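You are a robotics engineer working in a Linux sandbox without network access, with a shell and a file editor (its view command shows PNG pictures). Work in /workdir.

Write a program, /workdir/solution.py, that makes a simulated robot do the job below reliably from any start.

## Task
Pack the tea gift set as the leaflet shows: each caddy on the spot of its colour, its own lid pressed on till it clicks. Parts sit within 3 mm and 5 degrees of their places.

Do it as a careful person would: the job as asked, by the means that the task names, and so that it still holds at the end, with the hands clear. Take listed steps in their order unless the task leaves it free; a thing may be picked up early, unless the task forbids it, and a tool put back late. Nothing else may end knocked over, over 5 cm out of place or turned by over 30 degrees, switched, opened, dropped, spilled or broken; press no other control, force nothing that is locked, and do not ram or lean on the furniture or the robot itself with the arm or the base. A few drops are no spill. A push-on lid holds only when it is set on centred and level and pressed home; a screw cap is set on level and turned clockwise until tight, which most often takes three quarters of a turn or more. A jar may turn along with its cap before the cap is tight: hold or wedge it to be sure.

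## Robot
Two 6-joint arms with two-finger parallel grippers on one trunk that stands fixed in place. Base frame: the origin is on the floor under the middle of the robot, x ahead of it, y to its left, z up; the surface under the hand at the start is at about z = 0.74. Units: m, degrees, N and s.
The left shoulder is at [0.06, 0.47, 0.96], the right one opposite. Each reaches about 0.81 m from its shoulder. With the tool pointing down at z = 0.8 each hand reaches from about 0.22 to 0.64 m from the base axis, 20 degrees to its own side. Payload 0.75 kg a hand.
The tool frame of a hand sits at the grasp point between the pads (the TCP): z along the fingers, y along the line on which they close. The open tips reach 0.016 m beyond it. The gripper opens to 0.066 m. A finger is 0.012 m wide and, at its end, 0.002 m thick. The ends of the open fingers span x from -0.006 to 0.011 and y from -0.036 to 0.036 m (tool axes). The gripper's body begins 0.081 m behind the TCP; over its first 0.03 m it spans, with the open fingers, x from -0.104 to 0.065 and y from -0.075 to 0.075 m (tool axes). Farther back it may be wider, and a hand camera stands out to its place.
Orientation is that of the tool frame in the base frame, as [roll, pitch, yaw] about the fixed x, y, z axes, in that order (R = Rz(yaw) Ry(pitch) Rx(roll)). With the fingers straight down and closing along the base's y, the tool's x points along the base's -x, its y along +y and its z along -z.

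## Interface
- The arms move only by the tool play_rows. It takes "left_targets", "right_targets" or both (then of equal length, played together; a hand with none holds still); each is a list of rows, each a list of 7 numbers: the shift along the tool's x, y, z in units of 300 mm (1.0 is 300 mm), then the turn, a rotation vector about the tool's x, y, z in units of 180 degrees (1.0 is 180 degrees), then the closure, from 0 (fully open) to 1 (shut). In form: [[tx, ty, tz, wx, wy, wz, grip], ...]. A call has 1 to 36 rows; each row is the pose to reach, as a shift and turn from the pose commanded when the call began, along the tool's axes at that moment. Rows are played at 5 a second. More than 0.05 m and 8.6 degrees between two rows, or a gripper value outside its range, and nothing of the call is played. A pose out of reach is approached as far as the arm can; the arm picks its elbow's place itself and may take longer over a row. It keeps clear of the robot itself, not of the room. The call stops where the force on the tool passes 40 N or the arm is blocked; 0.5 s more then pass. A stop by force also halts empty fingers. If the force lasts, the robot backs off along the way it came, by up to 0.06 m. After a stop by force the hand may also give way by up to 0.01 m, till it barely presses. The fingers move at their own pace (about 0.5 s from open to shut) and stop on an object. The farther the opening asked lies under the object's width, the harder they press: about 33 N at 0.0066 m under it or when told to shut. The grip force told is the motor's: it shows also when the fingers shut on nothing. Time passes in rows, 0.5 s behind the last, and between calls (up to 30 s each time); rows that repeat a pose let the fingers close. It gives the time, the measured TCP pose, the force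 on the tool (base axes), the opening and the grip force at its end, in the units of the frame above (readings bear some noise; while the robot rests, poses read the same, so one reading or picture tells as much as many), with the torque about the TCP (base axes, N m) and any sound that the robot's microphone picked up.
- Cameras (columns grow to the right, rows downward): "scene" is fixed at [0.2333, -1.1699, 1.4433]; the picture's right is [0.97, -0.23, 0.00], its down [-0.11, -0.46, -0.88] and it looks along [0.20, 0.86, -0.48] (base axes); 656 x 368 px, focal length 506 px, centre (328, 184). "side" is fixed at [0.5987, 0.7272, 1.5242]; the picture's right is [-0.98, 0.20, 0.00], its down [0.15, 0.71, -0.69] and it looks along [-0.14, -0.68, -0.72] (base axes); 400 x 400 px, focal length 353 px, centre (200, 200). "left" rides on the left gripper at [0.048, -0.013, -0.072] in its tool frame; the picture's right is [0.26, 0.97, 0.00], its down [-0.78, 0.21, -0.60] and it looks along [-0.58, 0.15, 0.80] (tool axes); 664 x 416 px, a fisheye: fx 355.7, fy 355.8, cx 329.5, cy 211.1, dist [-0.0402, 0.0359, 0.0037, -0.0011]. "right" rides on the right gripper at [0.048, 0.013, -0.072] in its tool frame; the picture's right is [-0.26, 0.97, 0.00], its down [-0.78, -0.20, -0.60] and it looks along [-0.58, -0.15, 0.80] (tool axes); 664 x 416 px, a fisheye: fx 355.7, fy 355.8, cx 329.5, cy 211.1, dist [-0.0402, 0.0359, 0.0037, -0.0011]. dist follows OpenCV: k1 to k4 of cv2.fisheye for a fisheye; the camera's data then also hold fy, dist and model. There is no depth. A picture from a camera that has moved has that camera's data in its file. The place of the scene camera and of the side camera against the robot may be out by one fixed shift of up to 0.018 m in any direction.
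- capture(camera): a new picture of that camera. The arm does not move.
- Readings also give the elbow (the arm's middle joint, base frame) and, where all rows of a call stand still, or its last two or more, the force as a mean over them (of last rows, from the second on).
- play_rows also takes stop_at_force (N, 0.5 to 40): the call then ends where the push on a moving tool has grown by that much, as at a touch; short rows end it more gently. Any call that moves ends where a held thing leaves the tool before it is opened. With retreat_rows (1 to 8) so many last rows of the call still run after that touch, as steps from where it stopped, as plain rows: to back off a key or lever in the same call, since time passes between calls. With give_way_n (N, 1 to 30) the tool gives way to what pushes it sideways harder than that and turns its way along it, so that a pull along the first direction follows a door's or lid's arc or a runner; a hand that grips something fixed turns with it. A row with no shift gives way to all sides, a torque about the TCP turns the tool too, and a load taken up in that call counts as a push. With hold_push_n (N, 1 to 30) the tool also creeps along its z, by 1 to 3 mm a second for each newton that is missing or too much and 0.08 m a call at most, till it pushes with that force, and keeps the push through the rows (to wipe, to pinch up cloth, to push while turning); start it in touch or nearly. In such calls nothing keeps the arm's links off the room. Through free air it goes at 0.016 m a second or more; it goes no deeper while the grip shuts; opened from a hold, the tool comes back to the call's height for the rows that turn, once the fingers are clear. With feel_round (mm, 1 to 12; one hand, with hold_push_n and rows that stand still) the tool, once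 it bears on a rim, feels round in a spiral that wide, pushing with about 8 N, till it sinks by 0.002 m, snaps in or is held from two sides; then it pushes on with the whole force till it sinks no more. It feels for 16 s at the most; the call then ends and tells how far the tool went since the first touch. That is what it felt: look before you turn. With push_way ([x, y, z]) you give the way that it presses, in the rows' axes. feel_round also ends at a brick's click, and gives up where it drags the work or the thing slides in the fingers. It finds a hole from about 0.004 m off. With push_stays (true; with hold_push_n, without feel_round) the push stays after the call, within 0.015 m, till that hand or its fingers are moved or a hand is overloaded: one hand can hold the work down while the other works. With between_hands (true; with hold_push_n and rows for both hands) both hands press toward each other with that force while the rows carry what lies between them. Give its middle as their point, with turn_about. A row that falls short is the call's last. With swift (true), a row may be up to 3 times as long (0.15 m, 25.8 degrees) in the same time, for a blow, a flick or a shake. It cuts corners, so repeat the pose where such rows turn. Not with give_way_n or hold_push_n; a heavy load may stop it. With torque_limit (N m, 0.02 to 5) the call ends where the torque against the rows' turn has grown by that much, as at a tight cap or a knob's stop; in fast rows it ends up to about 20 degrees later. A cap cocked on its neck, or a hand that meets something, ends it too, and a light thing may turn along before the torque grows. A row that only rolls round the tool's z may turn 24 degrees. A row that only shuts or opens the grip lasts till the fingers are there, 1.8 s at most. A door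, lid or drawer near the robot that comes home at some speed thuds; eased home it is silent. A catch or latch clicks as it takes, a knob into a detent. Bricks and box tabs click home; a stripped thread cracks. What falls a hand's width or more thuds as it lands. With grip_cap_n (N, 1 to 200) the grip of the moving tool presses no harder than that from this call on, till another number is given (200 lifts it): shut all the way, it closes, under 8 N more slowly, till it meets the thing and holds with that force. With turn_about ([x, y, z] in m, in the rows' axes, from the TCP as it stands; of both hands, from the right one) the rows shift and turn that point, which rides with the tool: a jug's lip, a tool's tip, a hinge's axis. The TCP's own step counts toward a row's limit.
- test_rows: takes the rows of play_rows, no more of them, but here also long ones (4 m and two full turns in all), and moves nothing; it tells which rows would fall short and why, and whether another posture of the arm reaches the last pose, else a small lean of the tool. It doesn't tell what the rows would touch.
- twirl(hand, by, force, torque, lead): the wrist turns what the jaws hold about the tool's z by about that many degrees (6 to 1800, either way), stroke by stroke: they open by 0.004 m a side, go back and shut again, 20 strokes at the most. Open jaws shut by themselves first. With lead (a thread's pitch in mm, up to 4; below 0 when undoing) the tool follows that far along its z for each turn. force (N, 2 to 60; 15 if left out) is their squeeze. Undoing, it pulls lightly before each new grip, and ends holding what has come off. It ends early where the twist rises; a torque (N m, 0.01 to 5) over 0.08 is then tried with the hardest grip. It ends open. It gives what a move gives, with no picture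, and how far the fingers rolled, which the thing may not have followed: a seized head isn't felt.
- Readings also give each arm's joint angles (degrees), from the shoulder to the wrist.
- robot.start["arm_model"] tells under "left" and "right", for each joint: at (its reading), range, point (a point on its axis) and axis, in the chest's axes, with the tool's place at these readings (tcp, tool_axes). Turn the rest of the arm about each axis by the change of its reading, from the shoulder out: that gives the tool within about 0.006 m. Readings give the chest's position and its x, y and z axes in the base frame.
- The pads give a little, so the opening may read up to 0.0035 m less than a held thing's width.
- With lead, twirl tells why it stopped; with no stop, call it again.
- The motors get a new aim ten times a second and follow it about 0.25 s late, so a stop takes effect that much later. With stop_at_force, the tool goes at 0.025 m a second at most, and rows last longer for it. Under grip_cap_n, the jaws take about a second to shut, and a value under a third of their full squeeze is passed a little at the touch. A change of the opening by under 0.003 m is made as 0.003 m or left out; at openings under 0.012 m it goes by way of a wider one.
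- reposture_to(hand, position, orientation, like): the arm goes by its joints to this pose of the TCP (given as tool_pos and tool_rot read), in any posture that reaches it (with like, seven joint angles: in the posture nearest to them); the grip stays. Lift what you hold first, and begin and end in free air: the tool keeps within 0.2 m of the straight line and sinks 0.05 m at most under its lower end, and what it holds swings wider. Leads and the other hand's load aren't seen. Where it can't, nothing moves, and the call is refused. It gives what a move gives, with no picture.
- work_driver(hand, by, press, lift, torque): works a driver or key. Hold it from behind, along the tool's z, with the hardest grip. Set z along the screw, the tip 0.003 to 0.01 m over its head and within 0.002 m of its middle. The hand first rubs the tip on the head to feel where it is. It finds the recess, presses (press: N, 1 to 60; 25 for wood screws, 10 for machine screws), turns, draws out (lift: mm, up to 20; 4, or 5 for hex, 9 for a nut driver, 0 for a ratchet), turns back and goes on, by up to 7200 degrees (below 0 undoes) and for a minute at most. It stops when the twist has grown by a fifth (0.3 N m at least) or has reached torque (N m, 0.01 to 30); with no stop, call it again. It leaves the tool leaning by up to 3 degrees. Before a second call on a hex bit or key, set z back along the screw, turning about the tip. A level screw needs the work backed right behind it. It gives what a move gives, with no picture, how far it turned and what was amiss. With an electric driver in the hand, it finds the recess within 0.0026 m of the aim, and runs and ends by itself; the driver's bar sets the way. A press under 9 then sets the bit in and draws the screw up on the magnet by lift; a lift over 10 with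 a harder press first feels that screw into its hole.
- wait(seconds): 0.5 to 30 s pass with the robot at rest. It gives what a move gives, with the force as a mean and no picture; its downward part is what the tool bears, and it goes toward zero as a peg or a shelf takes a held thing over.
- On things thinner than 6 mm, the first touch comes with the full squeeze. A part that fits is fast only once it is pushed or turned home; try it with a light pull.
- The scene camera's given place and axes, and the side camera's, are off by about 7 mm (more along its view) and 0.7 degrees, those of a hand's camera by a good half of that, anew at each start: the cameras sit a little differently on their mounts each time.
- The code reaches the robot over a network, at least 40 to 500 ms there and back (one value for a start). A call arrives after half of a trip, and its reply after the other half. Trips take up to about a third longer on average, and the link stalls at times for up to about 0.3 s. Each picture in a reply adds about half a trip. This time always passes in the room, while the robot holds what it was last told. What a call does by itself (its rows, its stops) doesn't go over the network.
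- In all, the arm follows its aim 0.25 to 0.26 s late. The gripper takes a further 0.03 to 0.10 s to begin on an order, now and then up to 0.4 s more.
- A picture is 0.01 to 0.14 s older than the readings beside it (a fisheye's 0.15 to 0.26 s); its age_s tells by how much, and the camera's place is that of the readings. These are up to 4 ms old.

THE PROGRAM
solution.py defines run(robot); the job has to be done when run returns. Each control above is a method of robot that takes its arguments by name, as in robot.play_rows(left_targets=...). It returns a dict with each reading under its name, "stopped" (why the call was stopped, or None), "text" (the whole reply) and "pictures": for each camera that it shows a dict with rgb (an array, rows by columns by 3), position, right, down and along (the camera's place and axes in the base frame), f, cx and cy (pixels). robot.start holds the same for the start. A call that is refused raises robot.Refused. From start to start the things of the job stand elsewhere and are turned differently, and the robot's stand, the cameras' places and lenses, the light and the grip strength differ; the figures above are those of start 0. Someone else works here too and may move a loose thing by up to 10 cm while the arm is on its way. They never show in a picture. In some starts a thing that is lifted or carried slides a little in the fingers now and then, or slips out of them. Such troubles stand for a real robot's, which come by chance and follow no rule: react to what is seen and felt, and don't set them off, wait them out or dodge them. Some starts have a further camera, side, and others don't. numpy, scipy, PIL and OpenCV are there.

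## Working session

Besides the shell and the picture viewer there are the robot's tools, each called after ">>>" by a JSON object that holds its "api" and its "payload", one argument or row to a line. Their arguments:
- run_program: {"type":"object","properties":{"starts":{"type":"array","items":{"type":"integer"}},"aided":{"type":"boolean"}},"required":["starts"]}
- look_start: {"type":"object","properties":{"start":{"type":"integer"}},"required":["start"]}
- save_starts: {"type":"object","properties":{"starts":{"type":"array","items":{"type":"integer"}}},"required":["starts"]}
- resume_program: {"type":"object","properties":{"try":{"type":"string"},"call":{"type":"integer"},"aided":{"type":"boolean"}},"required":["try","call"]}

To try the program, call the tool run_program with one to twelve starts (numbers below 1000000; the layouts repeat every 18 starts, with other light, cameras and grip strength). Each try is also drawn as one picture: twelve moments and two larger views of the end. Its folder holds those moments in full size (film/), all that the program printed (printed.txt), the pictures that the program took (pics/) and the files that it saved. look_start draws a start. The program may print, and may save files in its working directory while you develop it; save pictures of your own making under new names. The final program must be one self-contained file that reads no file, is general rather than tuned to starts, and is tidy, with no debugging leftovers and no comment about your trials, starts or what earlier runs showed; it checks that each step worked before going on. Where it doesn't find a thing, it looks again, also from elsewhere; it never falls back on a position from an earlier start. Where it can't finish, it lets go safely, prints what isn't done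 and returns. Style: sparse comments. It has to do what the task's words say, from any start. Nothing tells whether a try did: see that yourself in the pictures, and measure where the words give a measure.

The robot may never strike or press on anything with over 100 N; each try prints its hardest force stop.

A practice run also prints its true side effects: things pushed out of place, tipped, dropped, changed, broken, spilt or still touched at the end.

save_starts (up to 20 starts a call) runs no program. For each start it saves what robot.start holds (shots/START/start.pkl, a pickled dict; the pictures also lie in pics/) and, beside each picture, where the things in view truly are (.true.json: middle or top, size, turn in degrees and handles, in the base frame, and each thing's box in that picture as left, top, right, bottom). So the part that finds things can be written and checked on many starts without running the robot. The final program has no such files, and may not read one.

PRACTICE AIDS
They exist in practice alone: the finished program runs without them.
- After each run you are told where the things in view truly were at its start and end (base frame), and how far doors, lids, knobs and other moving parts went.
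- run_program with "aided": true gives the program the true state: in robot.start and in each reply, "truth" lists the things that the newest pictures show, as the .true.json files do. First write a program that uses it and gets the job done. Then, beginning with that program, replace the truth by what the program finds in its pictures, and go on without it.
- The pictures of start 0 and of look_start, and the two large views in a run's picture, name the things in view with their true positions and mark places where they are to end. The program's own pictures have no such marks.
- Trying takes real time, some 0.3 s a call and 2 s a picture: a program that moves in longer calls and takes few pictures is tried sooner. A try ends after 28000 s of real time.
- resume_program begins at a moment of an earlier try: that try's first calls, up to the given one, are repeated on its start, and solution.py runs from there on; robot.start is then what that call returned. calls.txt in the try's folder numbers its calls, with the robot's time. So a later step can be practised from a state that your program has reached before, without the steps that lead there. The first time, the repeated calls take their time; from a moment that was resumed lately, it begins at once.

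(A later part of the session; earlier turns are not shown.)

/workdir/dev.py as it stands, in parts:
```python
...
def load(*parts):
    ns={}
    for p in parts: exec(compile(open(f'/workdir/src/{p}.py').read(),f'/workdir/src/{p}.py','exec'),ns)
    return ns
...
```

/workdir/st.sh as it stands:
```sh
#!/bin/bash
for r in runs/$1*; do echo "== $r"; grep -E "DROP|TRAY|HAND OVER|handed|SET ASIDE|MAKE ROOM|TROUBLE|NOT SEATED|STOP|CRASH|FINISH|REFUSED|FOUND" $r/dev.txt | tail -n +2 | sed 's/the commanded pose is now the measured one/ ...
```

>>> {"api": "run_program", "payload": {
  "starts": [4177,4179,4185,4193,4048,4034,4039,4158,4066,4075],
  "aided": true
}}

```text
start 4177: the program ran to its end; ended at 745 s after 328 calls; force stops 0; side effects: none; picture: runs/031_start4177/film.png
truly, at the start (base frame, m): long divider middle [0.485, -0.27, 0.765], turned 0.0 degrees; short divider middle [0.33, -0.07, 0.765], turned -90.0 degrees; short divider middle [0.37, -0.07, 0.765], turned -90.0 degrees; short divider middle [0.41, -0.07, 0.765], turned -90.0 degrees; green tea caddy middle [0.445, 0.267, 0.778], turned 146.0 degrees; tea cup middle [0.603, 0.164, 0.773], turned 12.0 degrees; blue tea caddy middle [0.679, 0.299, 0.775], turned -165.0 degrees; tea cup middle [0.399, 0.438, 0.763], turned -15.0 degrees; orange tea caddy middle [0.441, 0.151, 0.778], turned -26.0 degrees; tea cup middle [0.381, 0.043, 0.773], turned 75.0 degrees; black tea caddy middle [0.321, 0.222, 0.778], turned -15.0 degrees; tea cup middle [0.345, -0.186, 0.773], turned 54.0 degrees; case cover middle [0.518, -0.457, 0.803], turned 172.0 degrees; green caddy lid middle [0.534, 0.313, 0.756], turned -122.0 degrees; blue caddy lid middle [0.466, 0.4, 0.752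], turned -1.0 degrees; orange caddy lid middle [0.579, 0.395, 0.753], turned 111.0 degrees
truly, at the end (base frame, m): long divider middle [0.485, -0.27, 0.765], turned 0.0 degrees; short divider middle [0.33, -0.07, 0.765], turned -90.0 degrees; short divider middle [0.37, -0.07, 0.765], turned -90.0 degrees; short divider middle [0.41, -0.07, 0.765], turned -90.0 degrees; green tea caddy middle [0.445, 0.267, 0.778], turned 146.0 degrees; tea cup middle [0.507, -0.103, 0.781], turned 15.0 degrees; blue tea caddy middle [0.679, 0.299, 0.775], turned -165.0 degrees; tea cup middle [0.507, 0.028, 0.781], turned -146.0 degrees; orange tea caddy middle [0.441, 0.151, 0.778], turned -26.0 degrees; tea cup middle [0.507, -0.169, 0.781], turned 142.0 degrees; black tea caddy middle [0.321, 0.222, 0.778], turned -15.0 degrees; tea cup middle [0.507, -0.038, 0.781], turned 39.0 degrees; case cover middle [0.518, -0.457, 0.803], turned 172.0 degrees; green caddy lid middle [0.534, 0.313, 0.756], turned -122.0 degrees; blue caddy lid middle [0.466, 0.4, 0.752], turned -1.0 degrees; orange caddy lid middle [0.579, 0.395, 0.753], turned 111.0 degrees

start 4179: the program ran to its end; ended at 572 s after 246 calls; force stops 0; side effects: none; picture: runs/031_start4179/film.png
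truly, at the start (base frame, m): long divider middle [0.535, -0.22, 0.765], turned 0.0 degrees; short divider middle [0.38, -0.02, 0.765], turned -90.0 degrees; short divider middle [0.42, -0.02, 0.765], turned -90.0 degrees; short divider middle [0.46, -0.02, 0.765], turned -90.0 degrees; green tea caddy middle [0.692, 0.453, 0.773], turned -26.0 degrees; tea cup middle [0.764, 0.341, 0.763], turned -106.0 degrees; blue tea caddy middle [0.605, 0.447, 0.774], turned -66.0 degrees; tea cup middle [0.642, 0.176, 0.773], turned 141.0 degrees; orange tea caddy middle [0.491, 0.296, 0.778], turned 14.0 degrees; tea cup middle [0.36, 0.16, 0.773], turned -115.0 degrees; black tea caddy middle [0.574, 0.275, 0.778], turned -62.0 degrees; tea cup middle [0.377, 0.263, 0.773], turned 159.0 degrees; case cover middle [0.527, -0.434, 0.803], turned -74.0 degrees; green caddy lid middle [0.657, 0.262, 0.756], turned 3.0 degrees; blue caddy lid middle [0.442, 0.107, 0.756], turned -39.0 degrees; orange caddy lid middle [0.468, 0.399, 0.756], turned 165.0 degrees
truly, at the end (base frame, m): long divider middle [0.535, -0.22, 0.765], turned 0.0 degrees; short divider middle [0.38, -0.02, 0.765], turned -90.0 degrees; short divider middle [0.42, -0.02, 0.765], turned -90.0 degrees; short divider middle [0.46, -0.02, 0.765], turned -90.0 degrees; green tea caddy middle [0.692, 0.454, 0.773], turned -26.0 degrees; tea cup middle [0.557, -0.119, 0.781], turned 123.0 degrees; blue tea caddy middle [0.605, 0.447, 0.774], turned -66.0 degrees; tea cup middle [0.558, 0.014, 0.781], turned 111.0 degrees; orange tea caddy middle [0.491, 0.296, 0.778], turned 14.0 degrees; tea cup middle [0.557, -0.053, 0.781], turned -143.0 degrees; black tea caddy middle [0.574, 0.275, 0.778], turned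 -62.0 degrees; tea cup middle [0.558, 0.078, 0.781], turned 127.0 degrees; case cover middle [0.527, -0.434, 0.803], turned -74.0 degrees; green caddy lid middle [0.657, 0.262, 0.756], turned 3.0 degrees; blue caddy lid middle [0.442, 0.107, 0.756], turned -39.0 degrees; orange caddy lid middle [0.468, 0.399, 0.756], turned 165.0 degrees

start 4185: the program ran to its end; ended at 640 s after 290 calls; force stops 0; side effects: none; picture: runs/031_start4185/film.png
truly, at the start (base frame, m): long divider middle [0.485, -0.22, 0.765], turned 0.0 degrees; short divider middle [0.33, -0.02, 0.765], turned -90.0 degrees; short divider middle [0.37, -0.02, 0.765], turned -90.0 degrees; short divider middle [0.41, -0.02, 0.765], turned -90.0 degrees; green tea caddy middle [0.593, 0.291, 0.778], turned 87.0 degrees; tea cup middle [0.631, 0.169, 0.773], turned -163.0 degrees; blue tea caddy middle [0.516, 0.316, 0.778], turned -173.0 degrees; tea cup middle [0.553, 0.482, 0.763], turned 3.0 degrees; orange tea caddy middle [0.366, 0.12, 0.778], turned 5.0 degrees; tea cup middle [0.507, 0.175, 0.773], turned 66.0 degrees; black tea caddy middle [0.399, 0.428, 0.778], turned 6.0 degrees; tea cup middle [0.448, 0.356, 0.773], turned 93.0 degrees; case cover middle [0.524, -0.356, 0.803], turned -20.0 degrees; green caddy lid middle [0.647, 0.381, 0.756], turned -159.0 degrees; blue caddy lid middle [0.352, 0.289, 0.756], turned 25.0 degrees; orange caddy lid middle [0.471, 0.439, 0.754], turned -164.0 degrees
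truly, at the end (base frame, m): long divider middle [0.485, -0.22, 0.765], turned 0.0 degrees; short divider middle [0.33, -0.02, 0.765], turned -90.0 degrees; short divider middle [0.37, -0.02, 0.765], turned -90.0 degrees; short divider middle [0.41, -0.02, 0.765], turned -90.0 degrees; green tea caddy middle [0.593, 0.291, 0.778], turned 87.0 degrees; tea cup middle [0.507, -0.053, 0.781], turned -179.0 degrees; blue tea caddy middle [0.516, 0.316, 0.778], turned -173.0 degrees; tea cup middle [0.506, -0.119, 0.781], turned -104.0 degrees; orange tea caddy middle [0.366, 0.12, 0.778], turned 5.0 degrees; tea cup middle [0.507, 0.014, 0.781], turned 36.0 degrees; black tea caddy middle [0.399, 0.428, 0.778], turned 6.0 degrees; tea cup middle [0.507, 0.079, 0.781], turned 58.0 degrees; case cover middle [0.524, -0.356, 0.803], turned -20.0 degrees; green caddy lid middle [0.647, 0.381, 0.756], turned -159.0 degrees; blue caddy lid middle [0.352, 0.289, 0.756], turned 25.0 degrees; orange caddy lid middle [0.471, 0.439, 0.754], turned -164.0 degrees

start 4193: the program ran to its end; ended at 694 s after 319 calls; force stops 0; side effects: none; picture: runs/031_start4193/film.png
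truly, at the start (base frame, m): long divider middle [0.535, -0.17, 0.765], turned 0.0 degrees; short divider middle [0.38, 0.03, 0.765], turned -90.0 degrees; short divider middle [0.42, 0.03, 0.765], turned -90.0 degrees; short divider middle [0.46, 0.03, 0.765], turned -90.0 degrees; green tea caddy middle [0.535, 0.245, 0.778], turned -109.0 degrees; tea cup middle [0.669, 0.286, 0.773], turned -15.0 degrees; blue tea caddy middle [0.575, 0.33, 0.778], turned -90.0 degrees; tea cup middle [0.368, 0.166, 0.773], turned 103.0 degrees; orange tea caddy middle [0.483, 0.323, 0.778], turned -162.0 degrees; tea cup middle [0.471, 0.532, 0.764], turned 179.0 degrees; black tea caddy middle [0.363, 0.356, 0.778], turned 161.0 degrees; tea cup middle [0.415, 0.245, 0.773], turned -90.0 degrees; case cover middle [0.507, -0.379, 0.803], turned -136.0 degrees; green caddy lid middle [0.594, 0.423, 0.756], turned 71.0 degrees; blue caddy lid middle [0.695, 0.487, 0.753], turned -35.0 degrees; orange caddy lid middle [0.506, 0.405, 0.756], turned 58.0 degrees
truly, at the end (base frame, m): long divider middle [0.535, -0.17, 0.765], turned 0.0 degrees; short divider middle [0.38, 0.03, 0.765], turned -90.0 degrees; short divider middle [0.421, 0.03, 0.765], turned -90.0 degrees; short divider middle [0.461, 0.03, 0.765], turned -90.0 degrees; green tea caddy middle [0.535, 0.245, 0.778], turned -109.0 degrees; tea cup middle [0.559, 0.129, 0.781], turned -45.0 degrees; blue tea caddy middle [0.575, 0.33, 0.778], turned -90.0 degrees; tea cup middle [0.558, 0.063, 0.781], turned -107.0 degrees; orange tea caddy middle [0.483, 0.323, 0.778], turned -162.0 degrees; tea cup middle [0.558, -0.003, 0.781], turned -93.0 degrees; black tea caddy middle [0.363, 0.356, 0.778], turned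 161.0 degrees; tea cup middle [0.559, -0.068, 0.781], turned 165.0 degrees; case cover middle [0.507, -0.379, 0.803], turned -136.0 degrees; green caddy lid middle [0.594, 0.423, 0.756], turned 71.0 degrees; blue caddy lid middle [0.696, 0.487, 0.753], turned -34.0 degrees; orange caddy lid middle [0.506, 0.405, 0.756], turned 58.0 degrees

start 4048: the program ran to its end; ended at 839 s after 356 calls; force stops 0; side effects: none; picture: runs/031_start4048/film.png
truly, at the start (base frame, m): long divider middle [0.535, -0.22, 0.765], turned 0.0 degrees; short divider middle [0.38, -0.02, 0.765], turned -90.0 degrees; short divider middle [0.42, -0.02, 0.765], turned -90.0 degrees; short divider middle [0.46, -0.02, 0.765], turned -90.0 degrees; green tea caddy middle [0.688, 0.271, 0.778], turned -74.0 degrees; tea cup middle [0.575, 0.317, 0.773], turned -65.0 degrees; blue tea caddy middle [0.554, 0.446, 0.774], turned -139.0 degrees; tea cup middle [0.693, 0.166, 0.773], turned 19.0 degrees; orange tea caddy middle [0.486, 0.205, 0.778], turned -95.0 degrees; tea cup middle [0.407, 0.123, 0.773], turned 32.0 degrees; black tea caddy middle [0.641, 0.448, 0.774], turned 34.0 degrees; tea cup middle [0.399, 0.243, 0.773], turned -140.0 degrees; case cover middle [0.538, -0.4, 0.803], turned 172.0 degrees; green caddy lid middle [0.655, 0.365, 0.756], turned 90.0 degrees; blue caddy lid middle [0.383, 0.435, 0.755], turned 96.0 degrees; orange caddy lid middle [0.493, 0.335, 0.756], turned 128.0 degrees
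truly, at the end (base frame, m): long divider middle [0.589, -0.021, 0.773], turned 90.0 degrees; short divider middle [0.588, -0.087, 0.773], turned 180.0 degrees; short divider middle [0.59, 0.044, 0.773], turned 0.0 degrees; short divider middle [0.589, -0.021, 0.773], turned 180.0 degrees; green tea caddy middle [0.622, 0.078, 0.786], turned -105.0 degrees; tea cup middle [0.575, 0.317, 0.773], turned -64.0 degrees; blue tea caddy middle [0.622, 0.012, 0.786], turned 70.0 degrees; tea cup middle [0.693, 0.166, 0.773], turned 19.0 degrees; orange tea caddy middle [0.621, -0.054, 0.786], turned -125.0 degrees; tea cup middle [0.407, 0.123, 0.773], turned 32.0 degrees; black tea caddy middle [0.621, -0.121, 0.786], turned 82.0 degrees; tea cup middle [0.399, 0.243, 0.773], turned -140.0 degrees; case cover middle [0.538, -0.4, 0.803], turned 172.0 degrees; green caddy lid middle [0.655, 0.365, 0.756], turned 90.0 degrees; blue caddy lid middle [0.383, 0.436, 0.754], turned 96.0 degrees; orange caddy lid middle [0.493, 0.335, 0.756], turned 128.0 degrees

start 4034: the program ran to its end; ended at 856 s after 383 calls; force stops 0; side effects: none; picture: runs/031_start4034/film.png
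truly, at the start (base frame, m): long divider middle [0.485, -0.22, 0.765], turned 0.0 degrees; short divider middle [0.33, -0.02, 0.765], turned -90.0 degrees; short divider middle [0.37, -0.02, 0.765], turned -90.0 degrees; short divider middle [0.41, -0.02, 0.765], turned -90.0 degrees; green tea caddy middle [0.605, 0.28, 0.778], turned -90.0 degrees; tea cup middle [0.589, 0.176, 0.773], turned -80.0 degrees; blue tea caddy middle [0.525, 0.28, 0.778], turned -90.0 degrees; tea cup middle [0.373, 0.45, 0.764], turned 15.0 degrees; orange tea caddy middle [0.388, 0.29, 0.778], turned 0.0 degrees; tea cup middle [0.362, 0.373, 0.773], turned 165.0 degrees; black tea caddy middle [0.361, 0.122, 0.778], turned 43.0 degrees; tea cup middle [0.349, 0.215, 0.773], turned -141.0 degrees; case cover middle [0.474, -0.38, 0.803], turned -15.0 degrees; green caddy lid middle [0.643, 0.436, 0.754], turned 112.0 degrees; blue caddy lid middle [0.517, 0.396, 0.756], turned 52.0 degrees; orange caddy lid middle [0.445, 0.365, 0.756], turned 90.0 degrees
truly, at the end (base frame, m): long divider middle [0.538, -0.02, 0.773], turned 90.0 degrees; short divider middle [0.538, -0.086, 0.773], turned 180.0 degrees; short divider middle [0.538, 0.046, 0.773], turned 0.0 degrees; short divider middle [0.538, -0.021, 0.773], turned 180.0 degrees; green tea caddy middle [0.571, 0.079, 0.786], turned -121.0 degrees; tea cup middle [0.589, 0.176, 0.773], turned -80.0 degrees; blue tea caddy middle [0.571, 0.013, 0.786], turned -51.0 degrees; tea cup middle [0.373, 0.45, 0.764], turned 15.0 degrees; orange tea caddy middle [0.572, -0.053, 0.786], turned -104.0 degrees; tea cup middle [0.362, 0.373, 0.773], turned 165.0 degrees; black tea caddy middle [0.571, -0.12, 0.786], turned 25.0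 degrees; tea cup middle [0.349, 0.215, 0.773], turned -141.0 degrees; case cover middle [0.474, -0.38, 0.803], turned -15.0 degrees; green caddy lid middle [0.643, 0.436, 0.754], turned 112.0 degrees; blue caddy lid middle [0.517, 0.396, 0.756], turned 52.0 degrees; orange caddy lid middle [0.445, 0.365, 0.756], turned 90.0 degrees

start 4039: the program ran to its end; ended at 1064 s after 427 calls; force stops 0; side effects: none; picture: runs/031_start4039/film.png
truly, at the start (base frame, m): long divider middle [0.535, -0.32, 0.765], turned 0.0 degrees; short divider middle [0.38, -0.12, 0.765], turned -90.0 degrees; short divider middle [0.42, -0.12, 0.765], turned -90.0 degrees; short divider middle [0.46, -0.12, 0.765], turned -90.0 degrees; green tea caddy middle [0.655, 0.18, 0.778], turned -90.0 degrees; tea cup middle [0.667, 0.08, 0.773], turned 178.0 degrees; blue tea caddy middle [0.647, 0.344, 0.775], turned -85.0 degrees; tea cup middle [0.575, 0.095, 0.773], turned -90.0 degrees; orange tea caddy middle [0.469, 0.016, 0.778], turned 156.0 degrees; tea cup middle [0.443, 0.108, 0.773], turned -90.0 degrees; black tea caddy middle [0.357, 0.191, 0.778], turned 90.0 degrees; tea cup middle [0.366, 0.086, 0.773], turned -36.0 degrees; case cover middle [0.587, -0.532, 0.803], turned 113.0 degrees; green caddy lid middle [0.692, 0.262, 0.756], turned -159.0 degrees; blue caddy lid middle [0.546, 0.235, 0.756], turned 57.0 degrees; orange caddy lid middle [0.471, 0.254, 0.756], turned 7.0 degrees
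truly, at the end (base frame, m): long divider middle [0.588, -0.121, 0.773], turned 90.0 degrees; short divider middle [0.588, -0.187, 0.773], turned 180.0 degrees; short divider middle [0.588, -0.121, 0.773], turned 180.0 degrees; short divider middle [0.588, -0.054, 0.773], turned 180.0 degrees; green tea caddy middle [0.621, -0.021, 0.786], turned -87.0 degrees; tea cup middle [0.667, 0.08, 0.773], turned 178.0 degrees; blue tea caddy middle [0.621, -0.087, 0.786], turned 90.0 degrees; tea cup middle [0.575, 0.095, 0.773], turned -90.0 degrees; orange tea caddy middle [0.622, -0.154, 0.786], turned 156.0 degrees; tea cup middle [0.443, 0.108, 0.773], turned -90.0 degrees; black tea caddy middle [0.622, -0.219, 0.786], turned 72.0 degrees; tea cup middle [0.366, 0.086, 0.773], turned -36.0 degrees; case cover middle [0.587, -0.532, 0.803], turned 113.0 degrees; green caddy lid middle [0.692, 0.262, 0.756], turned -159.0 degrees; blue caddy lid middle [0.546, 0.235, 0.756], turned 58.0 degrees; orange caddy lid middle [0.471, 0.254, 0.756], turned 7.0 degrees

start 4158: the program ran to its end; ended at 708 s after 362 calls; force stops 0; side effects: none; picture: runs/031_start4158/film.png
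truly, at the start (base frame, m): long divider middle [0.485, -0.22, 0.765], turned 0.0 degrees; short divider middle [0.33, -0.02, 0.765], turned -90.0 degrees; short divider middle [0.37, -0.02, 0.765], turned -90.0 degrees; short divider middle [0.41, -0.02, 0.765], turned -90.0 degrees; green tea caddy middle [0.518, 0.427, 0.778], turned -141.0 degrees; tea cup middle [0.639, 0.237, 0.773], turned 40.0 degrees; blue tea caddy middle [0.525, 0.28, 0.778], turned -90.0 degrees; tea cup middle [0.525, 0.195, 0.773], turned -90.0 degrees; orange tea caddy middle [0.619, 0.444, 0.775], turned 30.0 degrees; tea cup middle [0.431, 0.208, 0.773], turned 61.0 degrees; black tea caddy middle [0.423, 0.378, 0.778], turned -74.0 degrees; tea cup middle [0.31, 0.414, 0.773], turned 24.0 degrees; case cover middle [0.487, -0.41, 0.803], turned -1.0 degrees; green caddy lid middle [0.597, 0.329, 0.756], turned 73.0 degrees; blue caddy lid middle [0.325, 0.342, 0.756], turned -86.0 degrees; orange caddy lid middle [0.355, 0.186, 0.756], turned -81.0 degrees
truly, at the end (base frame, m): long divider middle [0.485, -0.22, 0.765], turned 0.0 degrees; short divider middle [0.33, -0.02, 0.765], turned -90.0 degrees; short divider middle [0.37, -0.02, 0.765], turned -90.0 degrees; short divider middle [0.41, -0.02, 0.765], turned -90.0 degrees; green tea caddy middle [0.573, 0.079, 0.786], turned 173.0 degrees; tea cup middle [0.639, 0.237, 0.773], turned 40.0 degrees; blue tea caddy middle [0.572, 0.012, 0.786], turned -150.0 degrees; tea cup middle [0.525, 0.195, 0.773], turned -90.0 degrees; orange tea caddy middle [0.573, -0.053, 0.786], turned -40.0 degrees; tea cup middle [0.431, 0.208, 0.773], turned 61.0 degrees; black tea caddy middle [0.573, -0.119, 0.786], turned 144.0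 degrees; tea cup middle [0.31, 0.414, 0.773], turned 24.0 degrees; case cover middle [0.487, -0.41, 0.803], turned -1.0 degrees; green caddy lid middle [0.573, 0.079, 0.812], turned 54.0 degrees; blue caddy lid middle [0.572, 0.012, 0.812], turned 170.0 degrees; orange caddy lid middle [0.573, -0.053, 0.812], turned -116.0 degrees

start 4066: the program ran to its end; ended at 1108 s after 466 calls; force stops 0; side effects: none; picture: runs/031_start4066/film.png
truly, at the start (base frame, m): long divider middle [0.535, -0.22, 0.765], turned 0.0 degrees; short divider middle [0.38, -0.02, 0.765], turned -90.0 degrees; short divider middle [0.42, -0.02, 0.765], turned -90.0 degrees; short divider middle [0.46, -0.02, 0.765], turned -90.0 degrees; green tea caddy middle [0.688, 0.271, 0.778], turned -74.0 degrees; tea cup middle [0.575, 0.317, 0.773], turned -65.0 degrees; blue tea caddy middle [0.554, 0.446, 0.774], turned -139.0 degrees; tea cup middle [0.693, 0.166, 0.773], turned 19.0 degrees; orange tea caddy middle [0.486, 0.205, 0.778], turned -94.0 degrees; tea cup middle [0.407, 0.123, 0.773], turned 32.0 degrees; black tea caddy middle [0.641, 0.448, 0.774], turned 34.0 degrees; tea cup middle [0.399, 0.243, 0.773], turned -140.0 degrees; case cover middle [0.538, -0.4, 0.803], turned 172.0 degrees; green caddy lid middle [0.655, 0.365, 0.756], turned 90.0 degrees; blue caddy lid middle [0.383, 0.436, 0.755], turned 96.0 degrees; orange caddy lid middle [0.493, 0.335, 0.756], turned 128.0 degrees
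truly, at the end (base frame, m): long divider middle [0.587, -0.021, 0.773], turned 90.0 degrees; short divider middle [0.586, -0.087, 0.773], turned 180.0 degrees; short divider middle [0.587, 0.045, 0.773], turned 0.0 degrees; short divider middle [0.586, -0.021, 0.773], turned 179.0 degrees; green tea caddy middle [0.688, 0.271, 0.778], turned -74.0 degrees; tea cup middle [0.553, -0.12, 0.781], turned -115.0 degrees; blue tea caddy middle [0.554, 0.446, 0.774], turned -139.0 degrees; tea cup middle [0.554, -0.053, 0.781], turned -12.0 degrees; orange tea caddy middle [0.506, 0.268, 0.778], turned -81.0 degrees; tea cup middle [0.554, 0.012, 0.781], turned 17.0 degrees; black tea caddy middle [0.641, 0.448, 0.774], turned 34.0 degrees; tea cup middle [0.555, 0.078, 0.781], turned -41.0 degrees; case cover middle [0.538, -0.4, 0.803], turned 172.0 degrees; green caddy lid middle [0.655, 0.365, 0.756], turned 90.0 degrees; blue caddy lid middle [0.383, 0.436, 0.754], turned 96.0 degrees; orange caddy lid middle [0.493, 0.335, 0.756], turned 128.0 degrees

start 4075: the program ran to its end; ended at 101 s after 38 calls; force stops 0; side effects: none; picture: runs/031_start4075/film.png
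truly, at the start (base frame, m): long divider middle [0.535, -0.32, 0.765], turned 0.0 degrees; short divider middle [0.38, -0.12, 0.765], turned -90.0 degrees; short divider middle [0.42, -0.12, 0.765], turned -90.0 degrees; short divider middle [0.46, -0.12, 0.765], turned -90.0 degrees; green tea caddy middle [0.655, 0.18, 0.778], turned -90.0 degrees; tea cup middle [0.667, 0.08, 0.773], turned 178.0 degrees; blue tea caddy middle [0.647, 0.344, 0.775], turned -85.0 degrees; tea cup middle [0.575, 0.095, 0.773], turned -90.0 degrees; orange tea caddy middle [0.469, 0.016, 0.778], turned 156.0 degrees; tea cup middle [0.443, 0.108, 0.773], turned -90.0 degrees; black tea caddy middle [0.357, 0.191, 0.778], turned 90.0 degrees; tea cup middle [0.366, 0.086, 0.773], turned -36.0 degrees; case cover middle [0.587, -0.532, 0.803], turned 113.0 degrees; green caddy lid middle [0.692, 0.262, 0.756], turned -159.0 degrees; blue caddy lid middle [0.546, 0.235, 0.756], turned 57.0 degrees; orange caddy lid middle [0.471, 0.254, 0.756], turned 7.0 degrees
truly, at the end (base frame, m): long divider middle [0.535, -0.32, 0.765], turned 0.0 degrees; short divider middle [0.38, -0.12, 0.765], turned -90.0 degrees; short divider middle [0.42, -0.12, 0.765], turned -90.0 degrees; short divider middle [0.46, -0.12, 0.765], turned -90.0 degrees; green tea caddy middle [0.655, 0.18, 0.778], turned -90.0 degrees; tea cup middle [0.667, 0.08, 0.773], turned 178.0 degrees; blue tea caddy middle [0.647, 0.344, 0.775], turned -85.0 degrees; tea cup middle [0.575, 0.095, 0.773], turned -90.0 degrees; orange tea caddy middle [0.469, 0.016, 0.778], turned 156.0 degrees; tea cup middle [0.443, 0.108, 0.773], turned -90.0 degrees; black tea caddy middle [0.357, 0.191, 0.778], turned 90.0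 degrees; tea cup middle [0.366, 0.086, 0.773], turned -36.0 degrees; case cover middle [0.587, -0.532, 0.803], turned 113.0 degrees; green caddy lid middle [0.692, 0.262, 0.756], turned -159.0 degrees; blue caddy lid middle [0.546, 0.235, 0.756], turned 57.0 degrees; orange caddy lid middle [0.471, 0.254, 0.756], turned 7.0 degrees
Stopped: the right hand has no free way. Not packed: the whole set.
The hands may not be clear: the right hand has no free way
```

```bash
cd /workdir; cat runs/031_start4075/dev.txt | cut -c1-200; ./st.sh 031 130 22 | grep -v -E "truth|FINISH|stopped on its way" | cut -c1-130 | head -130; python3 - <<'EOF'
import pickle,numpy as np
s,L=pickle.load(open('/workdir/runs/031_start4075/calls.pkl','rb'))
for i,(n,k,r) in enumerate(L):
    if i>22 and n!='capture': print(i+1,n,list(k)[:1],r['right_tool_pos'],r['right_tool_rot'],r['right_joint angles'])
EOF
```

```text
[38 100s] TROUBLE the right hand has no free way
[38 100s] FINISH MB 207 unfilled [] failures 0 lag [[[0.0, -0.0, -0.0, 0.0, -0.1, -0.0], [0.0, 0.1, 0.0, 0.0, 0.0, 0.0]], [[0.0, -0.2, -0.0, -0.0, -0.0, -0.0], [0.0, -0.0, -0.0, 0.0, 0.0, 0.0]]] tray 
[38 100s] TROUBLE the right hand has no free way
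== runs/031_start4034
[168 402s] DROP blue caddy row 12 of 36 at [584. 201. 924.]
[176 415s] FOUND [('blue cad', 534, 197, 90)] missing [] 7s
[181 440s] DROP ends only 2
[215 502s] TROUBLE the fingers met something
[234 552s] DROP blue caddy row 6 of 31 at [514. 226. 920.]
[242 564s] FOUND [('blue cad', 508, 219, 91)] missing [] 4s
[310 699s] DROP black caddy row 7 of 23 at [471.   2. 924.]
[319 720s] FOUND [('black ca', 395, 83, 0)] missing [] 3s
== runs/031_start4039
[142 377s] NOT SEATED short divider [ 3.1 -0.1  0.3] 58/67 est-true [-1.1  1.  -0.3] tilt 0.1/0
[142 377s] TROUBLE the short divider doesn't sit in its place
[203 525s] TROUBLE the green caddy can't be set down in this grip
[203 525s] SET ASIDE green caddy
[204 529s] DROP green caddy row 8 of 36 at [657. 146. 907.]
[212 544s] FOUND [('green ca', 666, 165, 0)] missing [] 2s
[225 587s] STOP row 5 (left hand): the held thing left the tool; 
[225 587s] TROUBLE the lift was stopped
[235 606s] FOUND [('green ca', 672, 167, 0)] missing [] 2s
[268 695s] DROP blue caddy row 10 of 20 at [ 613. -100.  900.]
[276 708s] FOUND [('blue cad', 559, -19, 53)] missing [] 5s
[292 768s] STOP row 7 (left hand): the held thing left the tool; 
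[301 791s] FOUND [('blue cad', 564, -23, 53)] missing [] 9s
== runs/031_start4048
[166 424s] DROP blue caddy row 14 of 36 at [643. 358. 918.]
[174 438s] FOUND [('blue cad', 602, 375, 0)] missing [] 2s
[210 527s] DROP orange caddy row 9 of 16 at [439.  59. 843.]
[218 541s] FOUND [('orange c', 430, 71, 0)] missing [] 2s
[272 657s] DROP black caddy row 12 of 32 at [520. 234. 963.]
[280 669s] FOUND [('black ca', 541, 230, 91)] missing [] 5s
[285 693s] DROP ends only 1
== runs/031_start4066
[203 484s] TROUBLE the short divider doesn't go in
[231 550s] DROP cup row 11 of 26 at [515.  44. 935.]
[239 564s] FOUND [('cup', 481, 60, 0)] missing [] 3s
[304 699s] DROP cup row 15 of 27 at [538.  98. 933.]
[312 715s] FOUND [('cup', 535, 177, 87)] missing [] 5s
[335 785s] DROP ends only 2
[337 795s] TROUBLE something has moved
[343 809s] FOUND [('orange c', 509, 270, 0)] missing [] 2s
[348 830s] DROP ends only 2
[430 1018s] STOP row 8 (right hand): the held thing left the tool; 
[439 1042s] FOUND [('cup', 377, 72, 0)] missing [] 3s
== runs/031_start4075
[38 100s] TROUBLE the right hand has no free way
== runs/031_start4158
[98 220s] DROP orange caddy row 19 of 28 at [571. -64. 879.]
[106 231s] FOUND [('orange c', 557, -57, 0)] missing [] 3s
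[202 412s] DROP blue lid row 11 of 36 at [428. 220. 921.]
[208 421s] FOUND [('blue lid', 387, 283, 0)] missing [] 1s
[265 519s] DROP orange lid row 6 of 36 at [409. 133. 873.]
[271 529s] FOUND [('orange l', 378, 171, 0)] missing [] 3s
[306 600s] DROP green lid row 7 of 21 at [587. 175. 923.]
[314 612s] FOUND [('green li', 598, 273, 0)] missing [] 2s
== runs/031_start4177
[55 146s] DROP cup row 9 of 16 at [509. -43. 858.]
[63 158s] FOUND [('cup', 561, -51, 88)] missing [] 4s
[63 158s] DROP ends only 2
[106 248s] DROP cup row 9 of 17 at [506.  37. 874.]
[114 262s] FOUND [('cup', 514, 22, 78)] missing [] 8s
[121 293s] TROUBLE something has moved
[128 314s] FOUND [('cup', 516, 23, 79)] missing [] 4s
[133 336s] DROP ends only 1
[152 381s] TROUBLE something has moved
[158 394s] FOUND [('cup', 386, 151, 87)] missing [] 3s
[193 483s] DROP cup row 5 of 20 at [412. -18. 922.]
[199 492s] FOUND [('cup', 337, 47, 0)] missing [] 2s
[263 615s] DROP ends only 1
== runs/031_start4179
[57 160s] DROP cup row 12 of 18 at [554.   8. 854.]
[65 172s] FOUND [('cup', 556, 9, 0)] missing [] 2s
[120 283s] DROP cup row 11 of 29 at [493. 143. 927.]
[128 297s] FOUND [('cup', 457, 182, 0)] missing [] 3s
[177 406s] DROP ends only 2
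[186 430s] DROP cup row 7 of 12 at [397. 205. 823.]
[194 443s] FOUND [('cup', 386, 207, 86)] missing [] 4s
== runs/031_start4185
[60 160s] DROP cup row 16 of 21 at [505.  11. 850.]
[68 174s] FOUND [] missing ['cup'] 4s
[84 207s] FOUND [] missing ['cup'] 12s
[101 251s] FOUND [('cup', 508, 13, 0)] missing [] 5s
[154 339s] DROP cup row 6 of 26 at [487. 276. 911.]
[162 352s] FOUND [('cup', 464, 328, 0)] missing [] 4s
[187 409s] DROP ends only 1
[212 455s] DROP cup row 5 of 36 at [336. 216. 916.]
[220 470s] FOUND [('cup', 338, 185, 88)] missing [] 4s
[235 514s] STOP row 5 (left hand): the held thing left the tool; 
[235 514s] TROUBLE the lift was stopped
[245 532s] FOUND [('cup', 349, 201, 88)] missing [] 3s
== runs/031_start4193
[56 157s] DROP cup row 13 of 34 at [497.  27. 925.]
[64 170s] FOUND [('cup', 490, 50, 71)] missing [] 8s
[81 213s] DROP ends only 1
[109 271s] DROP cup row 8 of 34 at [353. 109. 916.]
[115 282s] FOUND [('cup', 474, 198, 100)] missing [] 2s
[159 382s] DROP cup row 13 of 36 at [448. -17. 923.]
[167 397s] FOUND [('cup', 440, -30, 46)] missing [] 9s
[255 571s] DROP ends only 1
24 play_rows ['left_targets'] [0.3091, -0.4722, 1.0109] [-179.8, 0.4, -179.7] [-0.4, -20.3, 0.0, 120.1, -0.2, 79.7, -0.7]
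26 play_rows ['left_targets'] [0.309, -0.4722, 1.0109] [-179.8, 0.4, -179.7] [-0.4, -20.3, 0.0, 120.1, -0.2, 79.7, -0.7]
28 play_rows ['left_targets'] [0.309, -0.4722, 1.011] [-179.8, 0.5, -179.7] [-0.4, -20.3, 0.0, 120.1, -0.2, 79.7, -0.7]
30 play_rows ['left_targets'] [0.309, -0.4722, 1.011] [-179.8, 0.5, -179.7] [-0.4, -20.3, 0.0, 120.1, -0.2, 79.7, -0.7]
31 play_rows ['right_targets'] [0.4539, -0.1039, 0.9962] [-179.8, 4.8, -148.1] [43.3, 35.4, 0.0, 49.8, -1.1, 90.1, 11.3]
33 play_rows ['right_targets'] [0.4016, -0.3433, 1.0115] [171.3, 10.7, -12.5] [21.1, 10.6, 0.0, 86.7, -1.5, 96.3, -147.3]
35 play_rows ['right_targets'] [0.4043, -0.0825, 0.9648] [177.9, -3.4, 11.2] [49.8, 33.1, 0.0, 59.7, -3.8, 85.8, -141.1]
37 play_rows ['right_targets'] [0.314, -0.219, 1.0118] [171.0, 10.3, 9.7] [45.4, 9.2, 0.0, 88.6, -1.4, 95.8, -145.2]
```

```bash
cd /workdir && ls && cp -r src bak/src_k && wc -l src/*.py && head -c 3000 runs/031_start4075/printed.txt
```

```text
__pycache__
anch.pkl
ba.py
bak
cal0.py
cal2.pkl
calls.py
close.pkl
cmds.py
dev.py
dims.pkl
e1.py
e2.py
ed.py
exp
mk.sh
mkall.sh
mod.py
mod2.py
mont.py
moves.pkl
old_vision.py
pic.py
pics
plant.py
replay.py
rp.py
runs
see.sh
shots
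snaps.py
solution.py
src
st.sh
start0
sv.py
t1.py
t10.py
t11.py
t12.py
t13.py
t14.py
t15.py
t16.py
t17.py
t18.py
t19.py
t2.py
t20.py
t21.py
t22.py
t23.py
t24.py
t25.py
t26.py
t27.py
t28.py
t29.py
t3.py
t30.py
t31.py
t32.py
t33.py
t34.py
t35.py
t36.py
t37.py
t38.py
t39.py
t4.py
t40.py
t41.py
t42.py
t43.py
t44.py
t45.py
t46.py
t47.py
t48.py
t49.py
t5.py
t50.py
t51.py
t52.py
t53.py
t54.py
t55.py
t56.py
t57.py
t58.py
t59.py
t6.py
t60.py
t61.py
t62.py
t63.py
t64.py
t65.py
t66.py
t67.py
t68.py
t69.py
t7.py
t70.py
t71.py
t72.py
t73.py
t74.py
t8.py
t9.py
tones.pkl
tr.py
v
ws.py
   103 src/a_geom.py
   155 src/b_shape.py
   253 src/c_vision.py
   129 src/d_models.py
   278 src/e_arm.py
   199 src/f_world.py
   201 src/g_search.py
   350 src/h_plan.py
   239 src/i_skills.py
   185 src/j_job.py
   324 src/k_hands.py
   182 src/old_vision.py
    28 src/p0_palette.py
  2626 total
Stopped: the right hand has no free way. Not packed: the whole set.
The hands may not be clear: the right hand has no free way
```

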